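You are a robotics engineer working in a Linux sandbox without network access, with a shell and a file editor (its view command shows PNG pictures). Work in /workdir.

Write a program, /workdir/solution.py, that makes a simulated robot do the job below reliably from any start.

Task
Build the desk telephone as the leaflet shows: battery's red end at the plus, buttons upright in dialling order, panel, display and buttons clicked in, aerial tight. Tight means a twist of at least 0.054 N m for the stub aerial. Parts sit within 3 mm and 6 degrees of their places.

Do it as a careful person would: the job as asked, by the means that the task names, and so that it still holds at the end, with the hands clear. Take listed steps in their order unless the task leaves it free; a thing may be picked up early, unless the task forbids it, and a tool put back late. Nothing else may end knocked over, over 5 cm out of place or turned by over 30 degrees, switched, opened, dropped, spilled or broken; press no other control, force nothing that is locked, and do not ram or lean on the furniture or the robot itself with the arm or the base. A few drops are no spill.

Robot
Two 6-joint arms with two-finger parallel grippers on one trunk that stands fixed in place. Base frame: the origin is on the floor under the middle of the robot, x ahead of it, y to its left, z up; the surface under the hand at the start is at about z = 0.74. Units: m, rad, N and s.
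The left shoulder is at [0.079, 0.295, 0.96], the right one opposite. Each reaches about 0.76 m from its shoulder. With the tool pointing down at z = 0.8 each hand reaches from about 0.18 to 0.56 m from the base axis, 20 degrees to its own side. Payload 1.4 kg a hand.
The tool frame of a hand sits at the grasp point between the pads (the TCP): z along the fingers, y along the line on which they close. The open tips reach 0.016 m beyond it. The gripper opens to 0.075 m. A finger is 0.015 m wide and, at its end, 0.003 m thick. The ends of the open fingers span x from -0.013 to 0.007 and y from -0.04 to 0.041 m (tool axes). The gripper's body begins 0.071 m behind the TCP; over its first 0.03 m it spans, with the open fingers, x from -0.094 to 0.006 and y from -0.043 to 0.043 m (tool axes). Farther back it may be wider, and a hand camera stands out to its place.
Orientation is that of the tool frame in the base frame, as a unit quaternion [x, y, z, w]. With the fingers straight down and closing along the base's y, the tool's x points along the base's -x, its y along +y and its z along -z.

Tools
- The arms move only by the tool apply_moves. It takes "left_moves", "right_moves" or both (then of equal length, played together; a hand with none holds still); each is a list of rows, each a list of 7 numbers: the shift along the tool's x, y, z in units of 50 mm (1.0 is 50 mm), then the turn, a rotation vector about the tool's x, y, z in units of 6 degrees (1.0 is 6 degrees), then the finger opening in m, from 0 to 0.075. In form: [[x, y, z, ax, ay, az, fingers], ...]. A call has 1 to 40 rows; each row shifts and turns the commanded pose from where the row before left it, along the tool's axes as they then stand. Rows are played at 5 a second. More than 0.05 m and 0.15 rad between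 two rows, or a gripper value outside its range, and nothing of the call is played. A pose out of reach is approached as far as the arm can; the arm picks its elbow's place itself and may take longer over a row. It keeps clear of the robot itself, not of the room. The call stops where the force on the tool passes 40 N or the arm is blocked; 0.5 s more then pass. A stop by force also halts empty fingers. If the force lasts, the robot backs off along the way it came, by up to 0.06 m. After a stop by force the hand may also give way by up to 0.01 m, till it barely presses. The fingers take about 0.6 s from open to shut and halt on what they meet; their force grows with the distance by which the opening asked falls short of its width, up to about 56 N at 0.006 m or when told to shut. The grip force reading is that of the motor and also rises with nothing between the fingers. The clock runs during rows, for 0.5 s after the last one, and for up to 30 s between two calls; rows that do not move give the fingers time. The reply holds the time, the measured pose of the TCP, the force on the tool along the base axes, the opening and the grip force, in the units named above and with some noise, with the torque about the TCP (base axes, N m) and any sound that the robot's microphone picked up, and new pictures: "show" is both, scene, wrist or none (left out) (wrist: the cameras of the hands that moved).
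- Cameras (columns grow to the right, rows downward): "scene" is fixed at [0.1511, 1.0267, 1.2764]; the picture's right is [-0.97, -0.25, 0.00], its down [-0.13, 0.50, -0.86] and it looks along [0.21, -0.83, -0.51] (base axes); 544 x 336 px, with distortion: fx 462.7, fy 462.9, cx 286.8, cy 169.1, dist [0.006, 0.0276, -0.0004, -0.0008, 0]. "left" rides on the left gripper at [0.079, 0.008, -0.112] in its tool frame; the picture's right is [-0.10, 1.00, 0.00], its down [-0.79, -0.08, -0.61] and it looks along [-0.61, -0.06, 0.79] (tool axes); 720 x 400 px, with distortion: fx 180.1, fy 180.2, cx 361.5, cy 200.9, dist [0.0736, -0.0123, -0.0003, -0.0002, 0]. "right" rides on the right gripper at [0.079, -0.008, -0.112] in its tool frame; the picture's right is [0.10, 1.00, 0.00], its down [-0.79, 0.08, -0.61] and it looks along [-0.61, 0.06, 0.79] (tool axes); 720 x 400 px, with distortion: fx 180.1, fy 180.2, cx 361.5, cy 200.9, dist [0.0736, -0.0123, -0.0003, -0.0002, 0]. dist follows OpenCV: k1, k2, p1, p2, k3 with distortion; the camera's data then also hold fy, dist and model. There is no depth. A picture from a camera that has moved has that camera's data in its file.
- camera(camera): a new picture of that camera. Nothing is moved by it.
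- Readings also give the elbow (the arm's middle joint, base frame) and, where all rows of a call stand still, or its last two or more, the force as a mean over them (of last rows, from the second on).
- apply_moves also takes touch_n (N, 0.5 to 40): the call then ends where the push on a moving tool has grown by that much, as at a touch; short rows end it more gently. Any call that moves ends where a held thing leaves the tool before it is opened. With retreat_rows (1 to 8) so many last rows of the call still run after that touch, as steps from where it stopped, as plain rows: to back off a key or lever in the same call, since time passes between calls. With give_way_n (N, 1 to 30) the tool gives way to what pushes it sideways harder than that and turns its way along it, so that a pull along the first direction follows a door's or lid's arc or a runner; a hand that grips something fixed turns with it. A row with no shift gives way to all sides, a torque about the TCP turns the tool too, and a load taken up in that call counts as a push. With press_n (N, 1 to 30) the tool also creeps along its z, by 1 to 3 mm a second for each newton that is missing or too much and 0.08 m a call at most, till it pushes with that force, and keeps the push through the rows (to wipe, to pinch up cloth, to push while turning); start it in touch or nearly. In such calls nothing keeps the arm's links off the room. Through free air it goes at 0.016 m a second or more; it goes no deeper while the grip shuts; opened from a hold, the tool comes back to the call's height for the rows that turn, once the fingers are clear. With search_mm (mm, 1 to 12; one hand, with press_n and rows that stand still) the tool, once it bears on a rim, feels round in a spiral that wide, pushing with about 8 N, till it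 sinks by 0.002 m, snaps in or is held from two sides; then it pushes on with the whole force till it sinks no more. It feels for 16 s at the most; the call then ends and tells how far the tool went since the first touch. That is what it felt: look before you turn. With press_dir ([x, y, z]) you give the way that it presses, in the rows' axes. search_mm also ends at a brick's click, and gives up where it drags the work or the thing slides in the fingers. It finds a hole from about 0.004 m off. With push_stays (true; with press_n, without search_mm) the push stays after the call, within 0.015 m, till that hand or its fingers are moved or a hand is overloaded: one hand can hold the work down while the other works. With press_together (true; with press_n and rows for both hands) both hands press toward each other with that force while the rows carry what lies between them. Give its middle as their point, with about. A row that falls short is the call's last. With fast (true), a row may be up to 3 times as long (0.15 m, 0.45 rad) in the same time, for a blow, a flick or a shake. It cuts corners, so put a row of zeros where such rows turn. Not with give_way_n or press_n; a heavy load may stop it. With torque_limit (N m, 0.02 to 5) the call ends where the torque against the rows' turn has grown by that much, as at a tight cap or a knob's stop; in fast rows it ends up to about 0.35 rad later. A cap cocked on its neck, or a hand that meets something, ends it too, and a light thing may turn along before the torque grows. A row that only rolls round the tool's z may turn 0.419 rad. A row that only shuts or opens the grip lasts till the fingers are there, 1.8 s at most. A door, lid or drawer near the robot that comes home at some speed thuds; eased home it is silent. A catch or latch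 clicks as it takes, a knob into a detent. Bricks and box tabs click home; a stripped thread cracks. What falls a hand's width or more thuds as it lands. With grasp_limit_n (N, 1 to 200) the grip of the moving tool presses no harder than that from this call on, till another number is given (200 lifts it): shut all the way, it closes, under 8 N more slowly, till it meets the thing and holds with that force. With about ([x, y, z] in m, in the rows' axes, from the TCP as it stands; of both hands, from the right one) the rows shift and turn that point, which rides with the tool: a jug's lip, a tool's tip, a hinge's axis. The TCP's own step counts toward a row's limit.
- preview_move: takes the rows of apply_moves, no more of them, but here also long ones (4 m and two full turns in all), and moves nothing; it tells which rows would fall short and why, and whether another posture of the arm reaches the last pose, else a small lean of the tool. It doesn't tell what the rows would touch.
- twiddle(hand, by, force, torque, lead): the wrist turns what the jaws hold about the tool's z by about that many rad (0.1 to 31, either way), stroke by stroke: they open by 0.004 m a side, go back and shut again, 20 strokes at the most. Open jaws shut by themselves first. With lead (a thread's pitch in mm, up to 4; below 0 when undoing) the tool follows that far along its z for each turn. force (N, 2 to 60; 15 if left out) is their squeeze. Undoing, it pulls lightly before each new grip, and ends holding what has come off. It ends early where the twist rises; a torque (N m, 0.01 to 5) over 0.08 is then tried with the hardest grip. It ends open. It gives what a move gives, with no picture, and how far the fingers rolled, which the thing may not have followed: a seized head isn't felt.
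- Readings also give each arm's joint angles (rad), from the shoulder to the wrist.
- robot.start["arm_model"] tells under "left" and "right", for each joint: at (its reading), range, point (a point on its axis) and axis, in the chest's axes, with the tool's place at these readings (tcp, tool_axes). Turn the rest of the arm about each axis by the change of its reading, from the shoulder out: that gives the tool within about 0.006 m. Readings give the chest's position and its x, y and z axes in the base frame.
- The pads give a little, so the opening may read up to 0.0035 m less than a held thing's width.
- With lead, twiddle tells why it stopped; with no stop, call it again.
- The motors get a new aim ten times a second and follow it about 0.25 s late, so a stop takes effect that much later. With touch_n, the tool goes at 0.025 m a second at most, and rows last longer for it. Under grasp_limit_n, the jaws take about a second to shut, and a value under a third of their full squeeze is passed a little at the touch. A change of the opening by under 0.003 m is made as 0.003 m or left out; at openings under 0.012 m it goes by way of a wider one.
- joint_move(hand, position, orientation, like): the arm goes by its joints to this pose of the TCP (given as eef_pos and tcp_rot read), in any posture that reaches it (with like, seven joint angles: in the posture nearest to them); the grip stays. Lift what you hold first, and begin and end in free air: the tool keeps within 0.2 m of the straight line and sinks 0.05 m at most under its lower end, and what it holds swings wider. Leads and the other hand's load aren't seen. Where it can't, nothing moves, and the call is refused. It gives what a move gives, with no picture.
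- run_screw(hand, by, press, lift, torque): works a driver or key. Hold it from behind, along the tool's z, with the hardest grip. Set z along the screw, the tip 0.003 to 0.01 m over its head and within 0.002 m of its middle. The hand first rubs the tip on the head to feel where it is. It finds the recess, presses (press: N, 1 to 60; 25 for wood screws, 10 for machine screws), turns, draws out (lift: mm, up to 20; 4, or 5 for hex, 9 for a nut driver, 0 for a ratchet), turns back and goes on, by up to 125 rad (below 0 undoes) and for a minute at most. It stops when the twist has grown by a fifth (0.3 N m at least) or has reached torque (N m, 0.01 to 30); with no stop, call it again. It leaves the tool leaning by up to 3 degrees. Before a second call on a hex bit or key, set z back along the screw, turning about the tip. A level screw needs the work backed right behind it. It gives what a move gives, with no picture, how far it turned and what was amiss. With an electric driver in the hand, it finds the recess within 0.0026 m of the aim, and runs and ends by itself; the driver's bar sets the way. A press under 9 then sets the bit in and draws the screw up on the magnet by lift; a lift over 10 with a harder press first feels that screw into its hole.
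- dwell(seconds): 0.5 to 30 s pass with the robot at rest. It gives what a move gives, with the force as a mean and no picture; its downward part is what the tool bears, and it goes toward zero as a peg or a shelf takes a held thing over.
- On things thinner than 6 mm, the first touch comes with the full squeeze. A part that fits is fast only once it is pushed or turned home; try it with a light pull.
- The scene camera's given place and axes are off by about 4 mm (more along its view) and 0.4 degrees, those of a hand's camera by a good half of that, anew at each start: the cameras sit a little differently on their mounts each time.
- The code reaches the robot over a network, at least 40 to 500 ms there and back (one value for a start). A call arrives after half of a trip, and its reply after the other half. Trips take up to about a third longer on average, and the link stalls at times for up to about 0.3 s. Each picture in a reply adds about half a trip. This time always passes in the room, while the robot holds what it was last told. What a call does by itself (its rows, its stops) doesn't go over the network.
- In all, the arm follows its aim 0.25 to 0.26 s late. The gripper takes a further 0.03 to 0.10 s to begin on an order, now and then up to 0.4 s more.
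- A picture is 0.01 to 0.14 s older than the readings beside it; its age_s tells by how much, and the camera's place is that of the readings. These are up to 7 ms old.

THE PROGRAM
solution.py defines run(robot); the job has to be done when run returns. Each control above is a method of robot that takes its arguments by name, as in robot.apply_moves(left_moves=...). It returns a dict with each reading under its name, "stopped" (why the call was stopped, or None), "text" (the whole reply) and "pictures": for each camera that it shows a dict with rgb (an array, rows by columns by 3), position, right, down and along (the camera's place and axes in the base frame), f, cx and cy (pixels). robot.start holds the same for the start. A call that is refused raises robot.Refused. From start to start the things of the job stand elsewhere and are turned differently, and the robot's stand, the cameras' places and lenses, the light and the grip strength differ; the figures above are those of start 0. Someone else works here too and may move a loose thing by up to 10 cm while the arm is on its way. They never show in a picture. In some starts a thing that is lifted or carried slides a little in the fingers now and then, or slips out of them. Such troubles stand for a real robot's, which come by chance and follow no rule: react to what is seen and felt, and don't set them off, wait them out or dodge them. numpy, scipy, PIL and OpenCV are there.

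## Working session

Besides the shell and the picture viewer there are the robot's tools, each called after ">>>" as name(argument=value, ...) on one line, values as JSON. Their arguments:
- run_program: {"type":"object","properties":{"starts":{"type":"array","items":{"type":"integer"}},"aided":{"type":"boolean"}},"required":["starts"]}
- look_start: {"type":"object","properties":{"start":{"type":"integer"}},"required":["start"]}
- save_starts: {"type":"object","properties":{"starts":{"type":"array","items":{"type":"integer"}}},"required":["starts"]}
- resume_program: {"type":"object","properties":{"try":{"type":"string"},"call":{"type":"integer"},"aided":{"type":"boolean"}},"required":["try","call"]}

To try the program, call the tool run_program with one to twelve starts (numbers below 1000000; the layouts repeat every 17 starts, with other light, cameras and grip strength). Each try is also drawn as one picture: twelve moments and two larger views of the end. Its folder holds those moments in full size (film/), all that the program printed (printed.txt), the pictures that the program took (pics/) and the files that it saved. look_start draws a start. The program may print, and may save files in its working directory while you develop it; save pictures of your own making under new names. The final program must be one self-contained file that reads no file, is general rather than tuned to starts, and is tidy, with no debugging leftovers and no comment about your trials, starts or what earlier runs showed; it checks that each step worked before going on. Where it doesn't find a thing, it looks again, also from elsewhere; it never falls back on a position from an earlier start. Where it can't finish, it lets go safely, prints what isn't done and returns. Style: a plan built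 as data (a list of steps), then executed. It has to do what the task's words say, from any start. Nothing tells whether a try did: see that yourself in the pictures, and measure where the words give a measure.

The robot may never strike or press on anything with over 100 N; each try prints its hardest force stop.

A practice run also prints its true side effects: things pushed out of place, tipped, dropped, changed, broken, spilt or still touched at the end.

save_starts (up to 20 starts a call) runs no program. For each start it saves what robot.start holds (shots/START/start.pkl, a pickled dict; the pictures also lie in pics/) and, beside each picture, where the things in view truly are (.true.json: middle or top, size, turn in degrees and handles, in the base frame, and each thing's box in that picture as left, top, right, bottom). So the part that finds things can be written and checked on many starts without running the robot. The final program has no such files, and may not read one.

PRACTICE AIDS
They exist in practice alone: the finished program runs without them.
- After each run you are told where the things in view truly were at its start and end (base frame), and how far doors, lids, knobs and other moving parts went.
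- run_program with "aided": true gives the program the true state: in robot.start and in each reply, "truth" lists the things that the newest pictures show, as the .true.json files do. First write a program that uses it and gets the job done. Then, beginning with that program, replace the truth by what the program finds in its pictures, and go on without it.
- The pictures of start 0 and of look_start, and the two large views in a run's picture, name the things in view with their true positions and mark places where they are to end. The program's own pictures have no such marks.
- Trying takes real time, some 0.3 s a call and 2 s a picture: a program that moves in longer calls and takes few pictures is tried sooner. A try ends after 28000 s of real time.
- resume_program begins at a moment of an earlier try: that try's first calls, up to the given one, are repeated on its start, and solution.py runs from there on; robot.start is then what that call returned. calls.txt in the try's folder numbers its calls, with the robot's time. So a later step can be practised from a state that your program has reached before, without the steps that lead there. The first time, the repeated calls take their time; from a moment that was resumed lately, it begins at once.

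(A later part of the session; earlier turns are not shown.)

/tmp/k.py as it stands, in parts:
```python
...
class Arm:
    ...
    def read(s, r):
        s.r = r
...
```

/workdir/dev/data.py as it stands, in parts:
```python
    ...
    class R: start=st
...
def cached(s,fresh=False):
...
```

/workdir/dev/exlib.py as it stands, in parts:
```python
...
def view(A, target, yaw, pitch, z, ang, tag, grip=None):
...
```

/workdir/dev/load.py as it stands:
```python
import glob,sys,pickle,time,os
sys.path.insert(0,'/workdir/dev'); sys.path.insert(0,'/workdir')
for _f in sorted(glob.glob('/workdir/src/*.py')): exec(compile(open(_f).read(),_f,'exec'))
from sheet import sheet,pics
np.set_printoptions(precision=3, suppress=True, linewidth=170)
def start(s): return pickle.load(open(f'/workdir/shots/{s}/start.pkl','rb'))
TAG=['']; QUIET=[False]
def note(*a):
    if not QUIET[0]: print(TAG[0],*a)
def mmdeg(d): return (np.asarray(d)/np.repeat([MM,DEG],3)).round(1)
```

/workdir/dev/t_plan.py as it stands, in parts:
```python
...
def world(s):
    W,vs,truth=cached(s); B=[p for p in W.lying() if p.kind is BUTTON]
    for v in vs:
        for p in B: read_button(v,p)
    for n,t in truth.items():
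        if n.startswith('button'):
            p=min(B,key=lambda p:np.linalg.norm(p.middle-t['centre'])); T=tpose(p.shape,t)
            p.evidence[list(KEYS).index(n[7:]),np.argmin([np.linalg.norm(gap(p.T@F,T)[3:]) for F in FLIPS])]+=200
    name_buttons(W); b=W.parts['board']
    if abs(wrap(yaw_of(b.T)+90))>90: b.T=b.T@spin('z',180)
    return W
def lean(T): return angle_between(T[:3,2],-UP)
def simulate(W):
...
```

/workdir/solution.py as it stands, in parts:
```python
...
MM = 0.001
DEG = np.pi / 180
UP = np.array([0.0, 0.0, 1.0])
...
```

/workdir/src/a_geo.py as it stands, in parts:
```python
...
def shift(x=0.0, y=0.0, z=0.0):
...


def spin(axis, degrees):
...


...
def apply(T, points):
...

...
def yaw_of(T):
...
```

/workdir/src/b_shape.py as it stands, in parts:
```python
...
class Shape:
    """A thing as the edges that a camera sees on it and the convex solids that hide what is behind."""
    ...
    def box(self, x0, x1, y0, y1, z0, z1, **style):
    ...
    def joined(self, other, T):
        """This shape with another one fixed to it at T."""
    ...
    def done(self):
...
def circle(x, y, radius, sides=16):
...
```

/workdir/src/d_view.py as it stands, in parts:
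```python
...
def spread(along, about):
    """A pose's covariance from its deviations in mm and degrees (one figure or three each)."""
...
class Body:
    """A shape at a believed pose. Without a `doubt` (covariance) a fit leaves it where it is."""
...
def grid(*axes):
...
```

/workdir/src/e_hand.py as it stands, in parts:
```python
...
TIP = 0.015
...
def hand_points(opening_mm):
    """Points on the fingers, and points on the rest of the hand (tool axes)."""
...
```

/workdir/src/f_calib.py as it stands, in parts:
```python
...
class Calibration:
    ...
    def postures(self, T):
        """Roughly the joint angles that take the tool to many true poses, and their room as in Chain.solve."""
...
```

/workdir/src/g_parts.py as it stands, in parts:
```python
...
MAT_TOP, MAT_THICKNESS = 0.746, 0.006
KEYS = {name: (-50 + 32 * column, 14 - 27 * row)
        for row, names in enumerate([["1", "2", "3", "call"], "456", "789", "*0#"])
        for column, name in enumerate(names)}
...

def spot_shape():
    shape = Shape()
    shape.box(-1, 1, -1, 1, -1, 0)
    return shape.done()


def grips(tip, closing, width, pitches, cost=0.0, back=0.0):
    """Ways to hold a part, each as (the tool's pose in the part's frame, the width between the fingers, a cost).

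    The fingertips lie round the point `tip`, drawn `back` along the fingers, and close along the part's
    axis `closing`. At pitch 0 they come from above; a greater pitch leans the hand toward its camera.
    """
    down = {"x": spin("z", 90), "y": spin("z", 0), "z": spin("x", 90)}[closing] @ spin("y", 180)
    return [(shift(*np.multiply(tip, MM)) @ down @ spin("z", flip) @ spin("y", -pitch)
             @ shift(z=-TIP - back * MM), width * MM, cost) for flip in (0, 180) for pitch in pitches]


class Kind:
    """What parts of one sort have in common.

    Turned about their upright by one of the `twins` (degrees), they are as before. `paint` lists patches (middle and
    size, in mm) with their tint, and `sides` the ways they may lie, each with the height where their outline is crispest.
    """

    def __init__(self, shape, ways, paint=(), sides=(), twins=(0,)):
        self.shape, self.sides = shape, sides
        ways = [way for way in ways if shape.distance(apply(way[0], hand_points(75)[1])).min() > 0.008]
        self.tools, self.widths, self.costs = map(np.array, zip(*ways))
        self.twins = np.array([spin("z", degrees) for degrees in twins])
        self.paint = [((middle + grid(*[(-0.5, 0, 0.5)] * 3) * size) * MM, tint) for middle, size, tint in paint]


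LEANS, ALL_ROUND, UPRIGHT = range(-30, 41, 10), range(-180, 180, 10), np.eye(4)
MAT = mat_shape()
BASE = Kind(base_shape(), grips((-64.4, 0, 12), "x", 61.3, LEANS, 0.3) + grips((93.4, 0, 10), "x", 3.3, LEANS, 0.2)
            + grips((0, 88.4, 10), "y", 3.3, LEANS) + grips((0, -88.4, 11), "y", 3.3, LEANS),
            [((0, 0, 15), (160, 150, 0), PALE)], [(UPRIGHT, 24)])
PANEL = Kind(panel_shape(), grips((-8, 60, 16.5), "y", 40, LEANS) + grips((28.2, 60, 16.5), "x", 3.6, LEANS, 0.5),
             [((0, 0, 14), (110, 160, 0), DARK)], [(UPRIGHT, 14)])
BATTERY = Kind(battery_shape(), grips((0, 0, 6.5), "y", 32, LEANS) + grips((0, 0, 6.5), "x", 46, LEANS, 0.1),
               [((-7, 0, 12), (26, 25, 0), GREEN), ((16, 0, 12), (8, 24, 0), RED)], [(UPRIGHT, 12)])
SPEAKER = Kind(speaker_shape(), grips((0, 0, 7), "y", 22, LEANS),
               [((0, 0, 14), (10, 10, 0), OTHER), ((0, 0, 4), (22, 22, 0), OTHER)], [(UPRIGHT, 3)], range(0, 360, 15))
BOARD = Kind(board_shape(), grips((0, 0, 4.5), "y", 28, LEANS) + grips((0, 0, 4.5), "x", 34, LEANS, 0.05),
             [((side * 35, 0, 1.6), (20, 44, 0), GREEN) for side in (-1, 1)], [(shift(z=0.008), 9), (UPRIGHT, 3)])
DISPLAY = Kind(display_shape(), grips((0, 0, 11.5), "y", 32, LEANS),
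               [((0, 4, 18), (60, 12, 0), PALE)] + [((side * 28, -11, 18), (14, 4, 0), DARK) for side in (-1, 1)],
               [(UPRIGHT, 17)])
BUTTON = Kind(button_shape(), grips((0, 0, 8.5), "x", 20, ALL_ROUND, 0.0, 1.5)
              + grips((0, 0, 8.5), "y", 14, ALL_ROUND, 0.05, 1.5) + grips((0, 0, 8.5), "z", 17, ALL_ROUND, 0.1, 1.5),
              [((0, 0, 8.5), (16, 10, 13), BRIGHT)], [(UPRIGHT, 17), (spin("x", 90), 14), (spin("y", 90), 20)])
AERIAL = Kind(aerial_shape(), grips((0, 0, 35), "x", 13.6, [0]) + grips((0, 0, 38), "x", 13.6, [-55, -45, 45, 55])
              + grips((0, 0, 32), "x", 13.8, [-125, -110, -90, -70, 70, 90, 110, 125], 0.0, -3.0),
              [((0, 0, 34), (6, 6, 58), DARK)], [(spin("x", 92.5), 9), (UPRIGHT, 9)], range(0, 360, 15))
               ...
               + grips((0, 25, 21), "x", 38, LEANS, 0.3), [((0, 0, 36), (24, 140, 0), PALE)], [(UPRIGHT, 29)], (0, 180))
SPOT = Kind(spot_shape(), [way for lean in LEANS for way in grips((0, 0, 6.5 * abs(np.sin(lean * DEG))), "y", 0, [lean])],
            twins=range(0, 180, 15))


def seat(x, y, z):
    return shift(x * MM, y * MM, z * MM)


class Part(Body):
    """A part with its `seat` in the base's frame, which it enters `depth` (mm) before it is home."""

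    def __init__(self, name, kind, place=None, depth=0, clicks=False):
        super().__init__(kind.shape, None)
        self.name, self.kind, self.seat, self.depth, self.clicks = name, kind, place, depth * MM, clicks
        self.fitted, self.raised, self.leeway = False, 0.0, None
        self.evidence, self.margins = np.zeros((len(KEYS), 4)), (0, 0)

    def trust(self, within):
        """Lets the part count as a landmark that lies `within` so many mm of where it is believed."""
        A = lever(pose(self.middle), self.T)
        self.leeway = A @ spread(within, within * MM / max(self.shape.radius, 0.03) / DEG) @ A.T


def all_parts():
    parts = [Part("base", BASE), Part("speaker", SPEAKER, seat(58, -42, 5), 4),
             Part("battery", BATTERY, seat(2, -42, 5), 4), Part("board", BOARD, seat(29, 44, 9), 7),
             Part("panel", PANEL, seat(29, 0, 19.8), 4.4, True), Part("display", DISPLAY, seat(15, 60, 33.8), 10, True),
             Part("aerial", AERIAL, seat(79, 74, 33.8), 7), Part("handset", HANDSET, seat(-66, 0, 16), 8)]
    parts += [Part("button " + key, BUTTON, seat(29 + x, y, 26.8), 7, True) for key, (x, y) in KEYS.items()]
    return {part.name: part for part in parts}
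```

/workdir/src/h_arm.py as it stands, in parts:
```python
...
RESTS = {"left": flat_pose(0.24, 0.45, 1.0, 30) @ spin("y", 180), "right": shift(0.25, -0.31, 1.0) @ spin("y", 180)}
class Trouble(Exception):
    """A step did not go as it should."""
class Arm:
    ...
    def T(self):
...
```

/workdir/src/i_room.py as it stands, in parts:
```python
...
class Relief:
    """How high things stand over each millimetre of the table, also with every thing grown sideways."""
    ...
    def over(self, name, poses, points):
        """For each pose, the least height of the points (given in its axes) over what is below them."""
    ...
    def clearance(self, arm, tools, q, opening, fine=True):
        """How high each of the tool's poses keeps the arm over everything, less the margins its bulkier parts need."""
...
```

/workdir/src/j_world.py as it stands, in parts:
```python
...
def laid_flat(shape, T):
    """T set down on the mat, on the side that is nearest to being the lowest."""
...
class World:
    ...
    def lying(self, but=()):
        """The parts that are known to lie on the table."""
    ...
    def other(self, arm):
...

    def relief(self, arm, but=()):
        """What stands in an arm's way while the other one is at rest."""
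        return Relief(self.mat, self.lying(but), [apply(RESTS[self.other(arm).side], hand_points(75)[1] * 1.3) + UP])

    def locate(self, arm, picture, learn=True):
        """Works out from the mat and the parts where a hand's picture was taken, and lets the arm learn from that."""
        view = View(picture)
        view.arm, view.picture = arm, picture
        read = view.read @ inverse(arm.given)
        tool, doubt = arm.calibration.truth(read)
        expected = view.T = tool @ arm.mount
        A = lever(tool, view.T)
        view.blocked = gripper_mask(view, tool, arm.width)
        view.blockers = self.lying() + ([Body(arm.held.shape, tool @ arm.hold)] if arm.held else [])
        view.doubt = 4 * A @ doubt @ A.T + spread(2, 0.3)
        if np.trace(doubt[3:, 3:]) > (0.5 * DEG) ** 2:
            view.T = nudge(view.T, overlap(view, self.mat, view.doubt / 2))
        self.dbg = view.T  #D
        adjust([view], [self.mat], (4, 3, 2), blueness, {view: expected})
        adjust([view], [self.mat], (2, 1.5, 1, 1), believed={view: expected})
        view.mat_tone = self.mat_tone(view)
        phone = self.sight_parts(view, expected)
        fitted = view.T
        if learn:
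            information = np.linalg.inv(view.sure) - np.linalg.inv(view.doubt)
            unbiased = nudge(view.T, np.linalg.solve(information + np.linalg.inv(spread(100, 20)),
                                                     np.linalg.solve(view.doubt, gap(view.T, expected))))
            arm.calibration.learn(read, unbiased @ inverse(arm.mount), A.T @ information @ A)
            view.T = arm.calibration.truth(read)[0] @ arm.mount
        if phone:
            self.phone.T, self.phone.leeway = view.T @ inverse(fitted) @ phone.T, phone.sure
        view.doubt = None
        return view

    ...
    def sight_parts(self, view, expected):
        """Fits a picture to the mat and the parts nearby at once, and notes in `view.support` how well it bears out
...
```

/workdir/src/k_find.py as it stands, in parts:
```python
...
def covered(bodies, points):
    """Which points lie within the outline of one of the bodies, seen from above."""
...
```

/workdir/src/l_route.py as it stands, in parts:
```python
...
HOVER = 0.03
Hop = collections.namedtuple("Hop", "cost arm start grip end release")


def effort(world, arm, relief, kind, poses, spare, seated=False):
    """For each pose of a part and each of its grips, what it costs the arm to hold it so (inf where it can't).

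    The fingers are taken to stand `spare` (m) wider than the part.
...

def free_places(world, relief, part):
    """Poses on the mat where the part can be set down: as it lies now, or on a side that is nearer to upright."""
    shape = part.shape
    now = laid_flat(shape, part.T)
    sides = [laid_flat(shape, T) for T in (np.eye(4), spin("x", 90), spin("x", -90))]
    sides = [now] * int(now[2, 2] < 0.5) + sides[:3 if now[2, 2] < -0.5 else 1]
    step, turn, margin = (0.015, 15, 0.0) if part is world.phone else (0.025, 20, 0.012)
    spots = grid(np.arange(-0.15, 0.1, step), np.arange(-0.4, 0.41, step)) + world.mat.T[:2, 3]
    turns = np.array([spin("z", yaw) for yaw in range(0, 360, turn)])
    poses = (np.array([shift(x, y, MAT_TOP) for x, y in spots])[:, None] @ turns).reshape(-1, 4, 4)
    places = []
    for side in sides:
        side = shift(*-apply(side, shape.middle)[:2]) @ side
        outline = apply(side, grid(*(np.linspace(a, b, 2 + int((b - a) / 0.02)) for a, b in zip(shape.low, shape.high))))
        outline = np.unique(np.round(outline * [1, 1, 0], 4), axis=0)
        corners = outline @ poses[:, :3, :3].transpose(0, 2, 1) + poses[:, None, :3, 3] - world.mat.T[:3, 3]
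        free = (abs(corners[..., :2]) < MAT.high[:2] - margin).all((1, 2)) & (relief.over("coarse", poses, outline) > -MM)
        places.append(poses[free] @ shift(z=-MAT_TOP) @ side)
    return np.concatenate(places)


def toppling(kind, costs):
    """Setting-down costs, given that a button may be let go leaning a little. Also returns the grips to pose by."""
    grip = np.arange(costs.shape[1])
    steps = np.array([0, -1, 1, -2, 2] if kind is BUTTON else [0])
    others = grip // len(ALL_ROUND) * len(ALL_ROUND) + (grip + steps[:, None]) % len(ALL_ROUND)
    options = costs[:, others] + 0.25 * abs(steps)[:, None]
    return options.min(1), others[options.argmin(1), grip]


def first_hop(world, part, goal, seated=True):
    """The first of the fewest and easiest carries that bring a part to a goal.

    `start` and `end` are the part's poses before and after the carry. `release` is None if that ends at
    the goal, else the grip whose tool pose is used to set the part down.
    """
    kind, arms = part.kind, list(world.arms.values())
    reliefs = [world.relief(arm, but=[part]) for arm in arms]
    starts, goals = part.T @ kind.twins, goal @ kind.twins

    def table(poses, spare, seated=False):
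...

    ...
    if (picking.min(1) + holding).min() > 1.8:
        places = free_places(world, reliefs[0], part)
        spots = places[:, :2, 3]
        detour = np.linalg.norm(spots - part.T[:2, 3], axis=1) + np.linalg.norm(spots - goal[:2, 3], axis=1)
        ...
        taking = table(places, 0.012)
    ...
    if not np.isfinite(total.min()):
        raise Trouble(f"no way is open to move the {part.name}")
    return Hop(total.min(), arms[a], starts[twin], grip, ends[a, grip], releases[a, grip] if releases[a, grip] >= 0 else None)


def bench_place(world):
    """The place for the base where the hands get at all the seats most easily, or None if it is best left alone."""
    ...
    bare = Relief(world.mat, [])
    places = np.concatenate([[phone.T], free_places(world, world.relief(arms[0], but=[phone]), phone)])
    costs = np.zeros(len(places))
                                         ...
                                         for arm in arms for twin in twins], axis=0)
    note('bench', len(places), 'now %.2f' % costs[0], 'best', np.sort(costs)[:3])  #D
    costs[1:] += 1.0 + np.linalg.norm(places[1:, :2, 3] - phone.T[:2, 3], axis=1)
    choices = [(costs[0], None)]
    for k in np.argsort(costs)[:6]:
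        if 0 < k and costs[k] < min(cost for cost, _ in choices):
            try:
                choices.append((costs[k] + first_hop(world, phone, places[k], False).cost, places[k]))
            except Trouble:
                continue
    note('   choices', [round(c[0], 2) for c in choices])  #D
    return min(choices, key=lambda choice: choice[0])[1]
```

View /tmp/a.png

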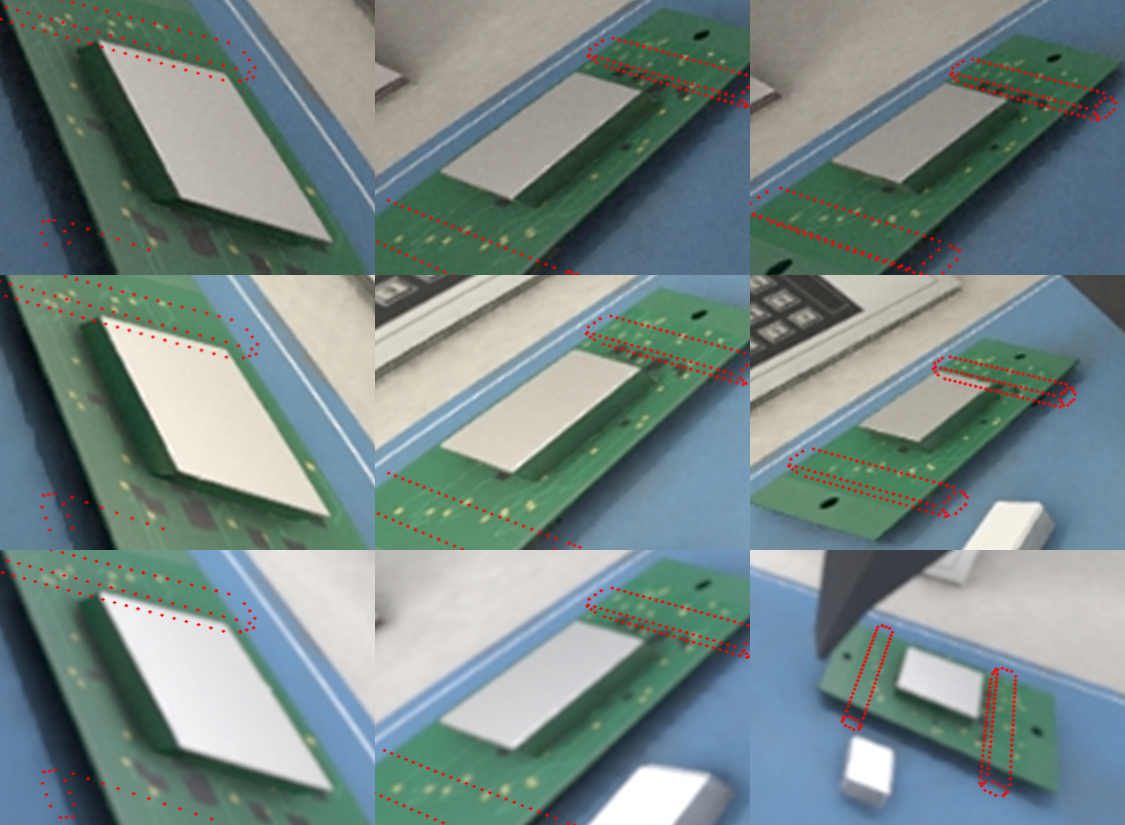

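```bash
cd /workdir; python - <<'E'
p='src/g_parts.py'; s=open(p).read()
s=s.replace('''    Turned about their upright by one of the `twins` (degrees), they are as before. `paint` lists patches (middle and
    size, in mm) with their tint, and `sides` the ways they may lie, each with the height where their outline is crispest.
    """

    def __init__(self, shape, ways, paint=(), sides=(), twins=(0,)):''','''    `paint` lists patches (middle and size, in mm) with their tint, and `sides` the ways they may lie, each with the
    height where their outline is crispest. Turned about their upright by one of the `twins` (degrees), they are as
    before. They may be let go on the mat while they still lean by `slack` degrees.
    """

    def __init__(self, shape, ways, paint=(), sides=(), twins=(0,), slack=0):''')
s=s.replace('''for middle, size, tint in paint]

''','''for middle, size, tint in paint]
        tips = self.tools @ shift(z=TIP)
        between = np.linalg.inv(tips)[:, None] @ tips
        tilts = np.degrees(np.arccos(np.clip(between[..., 2, 2], -1, 1)))
        tilts[(between[..., 1, 1] < 0.999) | (abs(between[..., :3, 3]).max(-1) > MM) | (tilts > slack + 1)] = np.inf
        self.neighbours, self.tilts = np.argsort(tilts)[:, :5], np.sort(tilts)[:, :5]

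''',1)
s=s.replace('''((16, 0, 12), (8, 24, 0), RED)], [(UPRIGHT, 12)])''','''((16, 0, 12), (8, 24, 0), RED)], [(UPRIGHT, 12)], slack=10)''')
s=s.replace('''[(UPRIGHT, 3)], range(0, 360, 15))
BOARD''','''[(UPRIGHT, 3)], range(0, 360, 15), 10)
BOARD''')
s=s.replace('''[(shift(z=0.008), 9), (UPRIGHT, 3)])''','''[(shift(z=0.008), 9), (UPRIGHT, 3)],
             slack=10)''')
s=s.replace('''               [(UPRIGHT, 17)])
BUTTON''','''               [(UPRIGHT, 17)], slack=10)
BUTTON''')
s=s.replace('''(spin("y", 90), 20)])
AERIAL''','''(spin("y", 90), 20)], slack=20)
AERIAL''')
s=s.replace('''SPOT = Kind(''','''CASED = Kind(BASE.shape.joined(PANEL.shape, shift(0.029, 0, 0.0198)), grips((-91.8, 59, 18), "x", 6.3, [0]),
             [((-64, 0, 24), (50, 160, 0), PALE), ((29, 0, 34), (120, 160, 0), DARK)], [(UPRIGHT, 29)])
SPOT = Kind(''')
s=s.replace('''        self.fitted, self.raised, self.leeway = False, 0.0, None
        self.evidence, self.margins = np.zeros((len(KEYS), 4)), (0, 0)
''','''        self.fitted, self.raised, self.leeway = False, 0.0, None
        self.misses, self.last_seen = 0, None
        self.evidence, self.margins = np.zeros((len(KEYS), 4)), (0, 0)

    def lose(self, near):
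        """Forgets where the part is and how it lies, but for a point that it should be near."""
        self.T, self.last_seen, self.misses = None, near, 0
        self.evidence, self.margins = 0 * self.evidence, (0, 0)
''')
s=s.replace('''def spot_shape():''','''def rails_shape():
    shape = Shape()
    shape.box(-50, 50, -28, 28, -8, 0)
    return shape.done()


def spot_shape():''')
open(p,'w').write(s)

p='src/l_route.py'; s=open(p).read()
a=s.index('def free_places'); b=s.index('def first_hop')
s=s[:a]+'''def free_places(world, relief, part):
    """Poses on the mat where the part can be set down: as it lies now, or on a side that is nearer to upright."""
    shape = part.shape
    now = laid_flat(shape, part.T)
    sides = [laid_flat(shape, T) for T in (np.eye(4), spin("x", 90), spin("x", -90))]
    sides = [now] * int(now[2, 2] < 0.5) + sides[:3 if now[2, 2] < -0.5 else 1]
    step, turn = (0.025, 20) if len(part.kind.tools) > 40 or len(part.kind.twins) > 2 else (0.015, 15)
    spots = grid(np.arange(-0.15, 0.1, step), np.arange(-0.405, 0.41, step)) + world.mat.T[:2, 3]
    turns = np.array([spin("z", yaw) for yaw in range(0, 360, turn)])
    poses = (np.array([shift(x, y, MAT_TOP) for x, y in spots])[:, None] @ turns).reshape(-1, 4, 4)
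    places = []
    for side in sides:
        side = shift(*-apply(side, shape.middle)[:2]) @ side
        outline = apply(side, grid(*(np.linspace(a, b, 2 + int((b - a) / 0.02)) for a, b in zip(shape.low, shape.high))))
        outline = np.unique(np.round(outline * [1, 1, 0], 4), axis=0)
        borne = outline * (0.4 if part.kind in (BOARD, DISPLAY) else 1.0)
        corners = borne @ poses[:, :3, :3].transpose(0, 2, 1) + poses[:, None, :3, 3] - world.mat.T[:3, 3]
        on_mat = (abs(corners[..., :2]) < MAT.high[:2] - 0.008 * (part is not world.phone)).all((1, 2))
        places.append(poses[on_mat & (relief.over("coarse", poses, outline) > -MM)] @ shift(z=-MAT_TOP) @ side)
    return np.concatenate(places)


def toppling(kind, costs):
    """Setting-down costs, given that a part may be let go leaning a little. Also returns the grips to pose by."""
    options = costs[:, kind.neighbours] + kind.tilts / 40
    return options.min(2), kind.neighbours[np.arange(costs.shape[1]), options.argmin(2)]


'''+s[b:]
s=s.replace('raise Trouble(f"no way is open to move the {part.name}")','raise Stuck(f"no way is open to move the {part.name}")')
s=s.replace('''        places = free_places(world, reliefs[0], part)
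''','''        places = free_places(world, world.relief(None, but=[part]), part)
''')
s=s.replace('world.relief(arms[0], but=[phone])','world.relief(None, but=[phone])')
s=s.replace('''    for name, weight in dict.fromkeys(["aerial", "speaker", "battery", "board", "panel", "display", "handset"], 1).items() \\
            | dict.fromkeys(["button 1", "button call", "button *", "button #"], 3).items():
        part, open_ = world.parts[name], np.isfinite(costs)
''','''    for name in ("aerial", "speaker", "battery", "board", "panel", "display", "handset",
                 "button 1", "button call", "button *", "button #"):
        part, open_ = world.parts[name], np.isfinite(costs)
        weight = 3 if part.kind is BUTTON else 1
''')
s=s.replace('''Hop = collections.namedtuple("Hop", "cost arm start grip end release")
''','''Hop = collections.namedtuple("Hop", "cost arm start grip end release")


class Stuck(Trouble):
    """No grip will do for a part as things lie."""
''')
open(p,'w').write(s)

p='src/j_world.py'; s=open(p).read()
a=s.index('    def relief(self'); b=s.index('    def locate(self')
s=s[:a]+'''    def missing(self):
        return [part for part in self.parts.values() if part.T is None]

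    def relief(self, arm, but=()):
        """What stands in an arm's way while the other one is at rest, and wherever a lost part may be."""
        columns = [apply(RESTS[self.other(arm).side], hand_points(75)[1] * 1.3) + UP] if arm else []
        for part in self.missing():
            if part.last_seen is not None:
                outline = circle(*part.last_seen[:2], 0.11 + part.shape.radius)
                columns.append(np.c_[outline, np.full(len(outline), MAT_TOP + max(0.02, part.shape.high[2]))])
        return Relief(self.mat, self.lying(but) + self.fixtures, columns)

'''+s[b:]
s=s.replace("        self.dbg = view.T  #D\n","")
open(p,'w').write(s)
p='dev/t_plan.py'; s=open(p).read()
s=s.replace("    return W\ndef lean","    W.fixtures=[Body(rails_shape(),b.T)]\n    return W\ndef lean")
open(p,'w').write(s)
E
export OMP_NUM_THREADS=1 OPENBLAS_NUM_THREADS=1; cd dev; cat > t_sup.py <<'E'
from data import *
QUIET[0]=True; rng=np.random.default_rng(0); out=collections.defaultdict(list)
for s in map(int,sys.argv[1:]):
    W,vs,truth=cached(s); T0={p:p.T for p in W.lying()}
    for fake in (0,1):
      for v in vs[2::2]:
        v.doubt=spread(2,.4); v.sure=v.doubt; moved=[]
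        if fake:
            for p in rng.permutation([p for p in W.lying() if np.linalg.norm(p.middle-v.T[:3,3])<.27])[:2]:
                for _ in range(30):
                    d=rng.uniform(-.08,.08,2); T=shift(*d)@T0[p]
                    if np.hypot(*d)>.025 and not covered(W.lying([p]),apply(T,p.shape.middle)[None])[0]: p.T=T; moved.append(p); break
        v.blockers=W.lying(); T=v.T; W.sight_parts(v,v.T); v.T=T
        for p,x in v.support.items():
            if not fake or p in moved: out[p.name.split()[0],fake].append(x)
        for p in moved: p.T=T0[p]
    del W,vs; gc.collect() if 'gc' in dir() else 0
for k in sorted(out): x=np.array(out[k]); print(k,len(x),np.percentile(x,[0,2,10,50,90,98,100]).round(2))
E
(python t_plan.py m 20 29 32 18 33 > /tmp/p1.txt 2>&1 &  python t_sup.py $(seq 17 33) > /tmp/p2.txt 2>&1; wait); cat /tmp/p1.txt /tmp/p2.txt
```

```text
20 mat [0.54 0.09] base [0.52 0.08] 157 -> [0.49 0.11] 180 1s spe:l0 bat:l1 boa:!! pan:l2 dis:!! cal:r2 1:rl1 2:rll0 3:r2 4:rl1 5:rl0 6:rll0 7:rl0 8:ll0 9:rl0 *:rll0 0:rl0 #:rll0 aer:rrr0 han:l2 68s
29 mat [0.57 0.06] base [0.56 0.08] 0 -> [0.5  0.08] 180 1s spe:l0 bat:l1 boa:!! pan:l2 dis:r2 cal:rrl0 1:rl0 2:r3 3:rl0 4:rl0 5:rl0 6:rl0 7:rl2 8:rl0 9:rrl0 *:rrl0 0:rrl0 #:rl0 aer:rrr0 han:!! 61s
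32 mat [0.53 0.13] base [0.58 0.12] 0 -> [0.51 0.12] 100 1s spe:l0 bat:l1 boa:!! pan:l1 dis:rl0 cal:l1 1:r3 2:rl0 3:rl0 4:rl1 5:rl1 6:rl0 7:rrl0 8:rl0 9:rrl0 *:rl1 0:rl1 #:rl0 aer:rrl0 han:l2 54s
18 mat [0.54 0.08] base [0.52 0.08] -89 -> [0.49 0.1 ] 180 1s spe:l0 bat:l0 boa:rr2 pan:l2 dis:rl1 cal:r1 1:rl1 2:r3 3:rl0 4:rl1 5:r3 6:rrl0 7:rl1 8:ll0 9:r3 *:rrl0 0:rl0 #:rl0 aer:rr0 han:l3 58s
33 mat [ 0.53 -0.01] base [ 0.58 -0.04] 94 -> [ 0.48 -0.02] -160 1s spe:l0 bat:l2 boa:r3 pan:l2 dis:r3 cal:r0 1:r0 2:rrr0 3:rr0 4:rr0 5:r0 6:rr0 7:rr0 8:lrr0 9:r0 *:rl1 0:rr0 #:r0 aer:rrr0 han:l3 48s
('aerial', 0) 75 [0.59 0.61 0.66 0.8  0.87 0.91 0.93]
('aerial', 1) 6 [0.01 0.01 0.03 0.05 0.12 0.13 0.14]
('base', 0) 118 [0.49 0.53 0.64 0.73 0.79 0.82 0.83]
('base', 1) 26 [0.04 0.06 0.09 0.12 0.22 0.25 0.25]
('battery', 0) 12 [0.71 0.71 0.71 0.74 0.83 0.87 0.88]
('battery', 1) 7 [0.04 0.05 0.07 0.17 0.26 0.32 0.33]
('board', 0) 117 [0.69 0.7  0.74 0.8  0.84 0.85 0.86]
('board', 1) 9 [0.05 0.05 0.05 0.15 0.2  0.22 0.23]
('button', 0) 1066 [0.45 0.6  0.67 0.79 0.92 0.95 0.98]
('button', 1) 121 [0.   0.01 0.01 0.08 0.18 0.24 0.33]
('display', 0) 57 [0.49 0.51 0.63 0.77 0.86 0.92 0.93]
('display', 1) 8 [0.04 0.05 0.06 0.11 0.16 0.19 0.19]
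('handset', 0) 17 [0.6  0.61 0.68 0.75 0.83 0.9  0.92]
('handset', 1) 5 [0.02 0.02 0.02 0.03 0.24 0.31 0.33]
('panel', 0) 51 [0.5  0.52 0.59 0.67 0.75 0.8  0.8 ]
('panel', 1) 43 [0.07 0.09 0.11 0.19 0.33 0.57 0.6 ]
('speaker', 0) 9 [0.71 0.72 0.75 0.8  0.83 0.83 0.83]
('speaker', 1) 4 [0.01 0.01 0.03 0.11 0.15 0.15 0.15]
```

```bash
cd /workdir; export OMP_NUM_THREADS=1 OPENBLAS_NUM_THREADS=1; cd dev; cat > t_why3.py <<'E'
from t_plan import *
for s in map(int,sys.argv[1:]):
    W=world(s); W.phone.T=bench_place(W); p=W.parts['board']; k=p.kind
    for m in ('speaker','battery'): W.parts[m].fitted=True
    arms=list(W.arms.values()); R=[W.relief(a,but=[p]) for a in arms]; P=free_places(W,W.relief(None,[p]),p)
    print(s,'board',p.T[:2,3].round(3),'places',len(P),len(k.tools),[int(round(lean(t))) for t in k.tools],k.neighbours[23],k.tilts[23])
    a,r=arms[1],R[1]
    tools=p.T@k.tools; q,room=a.calibration.postures(tools); print(' room',room.round(2)[20:25],'free',r.clearance(a,tools,q,.046).round(4)[20:25])
    for a,r in zip(arms,R):
        pick=effort(W,a,r,k,p.T[None],.012)[0]; end=effort(W,a,r,k,(W.phone.T@p.seat)[None],.007,True)[0]; t=effort(W,a,r,k,P,.012); st=toppling(k,t)[0]
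        print(' ',a.side,'pick',np.flatnonzero(np.isfinite(pick)),'end',np.flatnonzero(np.isfinite(end)),'places ok',np.isfinite(t).any(1).sum(),'with pick',np.isfinite(st+pick).any(1).sum(),'with end',np.isfinite(t+end).any(1).sum(),'both',(np.isfinite(t+end).any(1)&np.isfinite(st+pick).any(1)).sum())
E
python t_why3.py 20 29 32
```

```text
20 board [ 0.661 -0.117] places 1630 32 [30, 20, 10, 0, 10, 20, 30, 40, 30, 20, 10, 0, 10, 20, 30, 40, 30, 20, 10, 0, 10, 20, 30, 40, 30, 20, 10, 0, 10, 20, 30, 40] [23 22  0  1  4] [ 0. 10. inf inf inf]
 room [-0.95 -0.57 -0.2   0.2  -0.76] free [0.003 0.002 0.001 0.    0.001]
  left pick [] end [11 12 13 14 18 19 20 21 22 24 25 26 27] places ok 1148 with pick 0 with end 1135 both 0
  right pick [] end [13 14 29 30] places ok 458 with pick 0 with end 394 both 0
29 board [ 0.691 -0.144] places 1780 32 [30, 20, 10, 0, 10, 20, 30, 40, 30, 20, 10, 0, 10, 20, 30, 40, 30, 20, 10, 0, 10, 20, 30, 40, 30, 20, 10, 0, 10, 20, 30, 40] [23 22  0  1  4] [ 0. 10. inf inf inf]
 room [-1.14 -0.74 -0.37  0.05 -0.82] free [ 0.003  0.002  0.001 -0.     0.001]
  left pick [] end [11 12 13 14 19 20 21 22 24 25 26] places ok 1126 with pick 0 with end 1094 both 0
  right pick [] end [13 14 29 30] places ok 280 with pick 0 with end 162 both 0
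32 board [ 0.651 -0.076] places 388 32 [30, 20, 10, 0, 10, 20, 30, 40, 30, 20, 10, 0, 10, 20, 30, 40, 30, 20, 10, 0, 10, 20, 30, 40, 30, 20, 10, 0, 10, 20, 30, 40] [23 22  0  1  4] [ 0. 10. inf inf inf]
 room [-0.97 -0.6  -0.29  0.12 -0.69] free [0.003 0.002 0.001 0.    0.001]
  left pick [] end [ 0  1  2  3  9 10 11 12 13 14 26 27 28 29 30] places ok 278 with pick 0 with end 245 both 0
  right pick [] end [] places ok 102 with pick 0 with end 0 both 0
```

```bash
cd /workdir; python - <<'E'
p='src/g_parts.py'; s=open(p).read()
a=s.index('def grips('); b=s.index('class Kind')
s=s[:a]+'''def grips(tip, closing, width, pitches, cost=0.0, back=0.0, floor=-99.0):
    """Ways to hold a part, each as (the tool's pose in the part's frame, the width between the fingers, a cost).

    The fingertips lie round the point `tip`, drawn `back` along the fingers and kept above `floor`, and close along
    the part's axis `closing`. At pitch 0 they come from above; a greater pitch leans the hand toward its camera.
    """
    down = {"x": spin("z", 90), "y": spin("z", 0), "z": spin("x", 90)}[closing] @ spin("y", 180)
    return [(seat(*tip[:2], max(tip[2], floor + 6.4 * abs(np.sin(pitch * DEG)))) @ down @ spin("z", flip)
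             @ spin("y", -pitch) @ shift(z=-TIP - back * MM), width * MM, cost) for flip in (0, 180) for pitch in pitches]


'''+s[b:]
s=s.replace('''def seat(x, y, z):
    return shift(x * MM, y * MM, z * MM)


class Part''','class Part')
s=s.replace('def grips(','''def seat(x, y, z):
    return shift(x * MM, y * MM, z * MM)


def grips(''')
s=s.replace('''grips((-8, 60, 16.5), "y", 40, LEANS) + grips((28.2, 60, 16.5), "x", 3.6, LEANS, 0.5),''','''grips((-8, 60, 16.5), "y", 40, LEANS, floor=15)
             + grips((28.2, 60, 16.5), "x", 3.6, LEANS, 0.5, floor=15),''')
s=s.replace('''grips((0, 0, 7), "y", 22, LEANS),''','''grips((0, 0, 7), "y", 22, LEANS, floor=5),''')
s=s.replace('''grips((0, 0, 4.5), "y", 28, LEANS) + grips((0, 0, 4.5), "x", 34, LEANS, 0.05),''','''grips((0, 0, 4.5), "y", 28, LEANS, floor=2.8)
             + grips((0, 0, 4.5), "x", 34, LEANS, 0.05, floor=2.8),''')
s=s.replace("abs(between[..., :3, 3]).max(-1) > MM)","abs(between[..., :3, 3]).max(-1) > 0.002)")
s=s.replace('''SPOT = Kind(spot_shape(), [way for lean in LEANS for way in grips((0, 0, 6.5 * abs(np.sin(lean * DEG))), "y", 0, [lean])],
            twins=range(0, 180, 15))''','''SPOT = Kind(spot_shape(), grips((0, 0, 0), "y", 0, LEANS, floor=0), twins=range(0, 180, 15))''')
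s=s.replace("shift(0.029, 0, 0.0198)","seat(29, 0, 19.8)")
open(p,'w').write(s)
p='src/l_route.py'; s=open(p).read()
a=s.index("    note('bench'")
s=s[:a]+'''    note('bench', len(places), 'now %.2f' % costs[0], 'best', np.sort(costs)[:3])  #D
    costs[1:] += 0.7 + np.linalg.norm(places[1:, :2, 3] - phone.T[:2, 3], axis=1)
    order = np.argsort(costs)
    firsts = np.unique([round(yaw_of(T)) for T in places[order]], return_index=True)[1]
    best, board = (np.inf, 0), world.parts["board"]
    for k in order[np.sort(firsts)][:10]:
        if costs[k] >= best[0]:
            break
        try:
            cost = costs[k] + (first_hop(world, phone, places[k], False).cost if k else 0)
            phone.T = places[k]
            best = min(best, (cost + first_hop(world, board, phone.T @ board.seat).cost, k))
            note('   choice', k, places[k][:2, 3], round(yaw_of(places[k])), round(costs[k], 2), round(cost, 2), best)  #D
        except Stuck:
            continue
        finally:
            phone.T = places[0]
    k = best[1] if np.isfinite(best[0]) else order[0]
    return places[k] if k else None
'''
open(p,'w').write(s)
E
export OMP_NUM_THREADS=1 OPENBLAS_NUM_THREADS=1; cd dev; (V=1 python t_plan.py m 20 29 32 > /tmp/p1.txt 2>&1 &  V=1 python t_plan.py m 18 33 27 > /tmp/p2.txt 2>&1; wait); cat /tmp/p1.txt /tmp/p2.txt | sed 's/np.float64//g; s/np.int64//g' | cut -c1-260
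```

```text
20 mat [0.54 0.09] base [0.52 0.08] 157  bench 119 now inf best [0.987 1.514 2.008]
    choice 20 [0.493 0.108] 180 1.72 1.92 ((4.724665084405544), (20))
    choice 15 [0.493 0.083] -160 2.74 2.93 ((4.724665084405544), (20))
    choice 13 [0.493 0.083] 160 3.43 3.63 ((4.724665084405544), (20))
    choice 12 [0.493 0.083] 100 4.07 4.27 ((4.724665084405544), (20))
    choice 19 [0.493 0.108] 0 4.2 5.45 ((4.724665084405544), (20))
    choice 11 [0.493 0.083] 80 4.52 4.72 ((4.724665084405544), (20))
    choice 27 [0.518 0.058] -140 4.6 4.8 ((4.724665084405544), (20))
-> [0.49 0.11] 180 5s spe:l0 bat:l1 boa:rl1 pan:l2 dis:!! cal:r2 1:rl1 2:rll0 3:r2 4:rl1 5:rl0 6:rll0 7:rl0 8:ll0 9:rl0 *:rll0 0:rl0 #:rll0 aer:rrr0 han:l2 73s
29 mat [0.57 0.06] base [0.56 0.08] 0  bench 119 now inf best [1.165 3.835 3.906]
    choice 2 [0.499 0.082] 180 1.92 3.06 ((6.458242274218434), (2))
    choice 5 [0.524 0.032] -160 4.6 6.17 ((6.458242274218434), (2))
    choice 8 [0.524 0.057] 80 6.12 6.4 ((6.458242274218434), (2))
-> [0.5  0.08] 180 3s spe:l0 bat:l1 boa:rr2 pan:l2 dis:r2 cal:rrl0 1:rl0 2:r3 3:rl0 4:rl0 5:rl0 6:rl0 7:rl2 8:rl0 9:rrl0 *:rrl0 0:rrl0 #:rl0 aer:rrr0 han:!! 72s
32 mat [0.53 0.13] base [0.58 0.12] 0  bench 39 now inf best [1.517 1.72  3.746]
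    choice 3 [0.508 0.124] -160 2.29 3.36 ((7.052245779266466), (3))
    choice 7 [0.533 0.124] 80 5.3 5.5 ((7.052245779266466), (3))
    choice 6 [0.533 0.124] 60 5.33 5.53 ((7.052245779266466), (3))
-> [0.51 0.12] -160 2s spe:l0 bat:l0 boa:rr3 pan:l1 dis:rl1 cal:l1 1:rl1 2:rl1 3:l2 4:rl1 5:ll0 6:rl0 7:rll0 8:ll0 9:rrl0 *:rl0 0:rl0 #:rl0 aer:rrl0 han:l2 58s
18 mat [0.54 0.08] base [0.52 0.08] -89  bench 41 now inf best [0.758 1.722 1.726]
    choice 6 [0.486 0.102] 180 1.5 1.8 ((4.838437949890782), (6))
    choice 3 [0.486 0.077] -160 2.46 2.66 ((4.838437949890782), (6))
    choice 2 [0.486 0.077] 100 3.91 4.29 ((4.838437949890782), (6))
-> [0.49 0.1 ] 180 2s spe:l0 bat:l0 boa:rr2 pan:l2 dis:rl1 cal:r1 1:rl1 2:r3 3:rl0 4:rl1 5:r3 6:rrl0 7:rl1 8:ll0 9:r3 *:rrl0 0:rl0 #:rl0 aer:rr0 han:l3 55s
33 mat [ 0.53 -0.01] base [ 0.58 -0.04] 94  bench 97 now inf best [1.306 1.533 2.277]
    choice 3 [ 0.483 -0.017] -160 2.11 2.68 ((3.798174912031727), (3))
    choice 18 [ 0.508 -0.017] -120 2.31 3.87 ((3.798174912031727), (3))
    choice 8 [ 0.508 -0.042] 180 3.05 3.33 ((3.798174912031727), (3))
    choice 9 [ 0.508 -0.042] -100 3.62 5.34 ((3.798174912031727), (3))
-> [ 0.48 -0.02] -160 2s spe:l0 bat:l2 boa:r3 pan:l2 dis:r3 cal:r0 1:r0 2:rrr0 3:rr0 4:rr0 5:r0 6:rr0 7:rr0 8:lrr0 9:r0 *:rl1 0:rr0 #:r0 aer:rrr0 han:l3 54s
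27 mat [0.47 0.13] base [0.53 0.12] -155  bench 67 now 3.31 best [0.049 0.179 0.23 ]
    choice 20 [0.471 0.147] 180 0.81 0.81 ((3.3213889024600594), (20))
    choice 2 [0.446 0.122] -120 0.96 0.96 ((3.3213889024600594), (20))
    choice 1 [0.446 0.122] 60 1.16 1.29 ((3.3213889024600594), (20))
    choice 13 [0.471 0.122] 160 1.16 1.19 ((3.3213889024600594), (20))
    choice 7 [0.471 0.097] -160 1.48 1.48 ((3.3213889024600594), (20))
    choice 19 [0.471 0.147] 0 1.62 2.33 ((3.3213889024600594), (20))
    choice 12 [0.471 0.122] 100 1.89 2.18 ((3.3213889024600594), (20))
    choice 11 [0.471 0.122] 80 2.13 2.78 ((3.3213889024600594), (20))
    choice 32 [0.496 0.122] 120 2.67 2.92 ((3.3213889024600594), (20))
    choice 4 [0.471 0.097] 20 3.29 4.54 ((3.3213889024600594), (20))
-> [0.47 0.15] 180 8s spe:l0 bat:l0 boa:rl0 pan:l0 dis:rl0 cal:rrl0 1:rl0 2:l2 3:l0 4:rrl0 5:l1 6:l2 7:l3 8:ll0 9:rl0 *:l1 0:rl0 #:rl0 aer:rrl0 han:l1 72s
```

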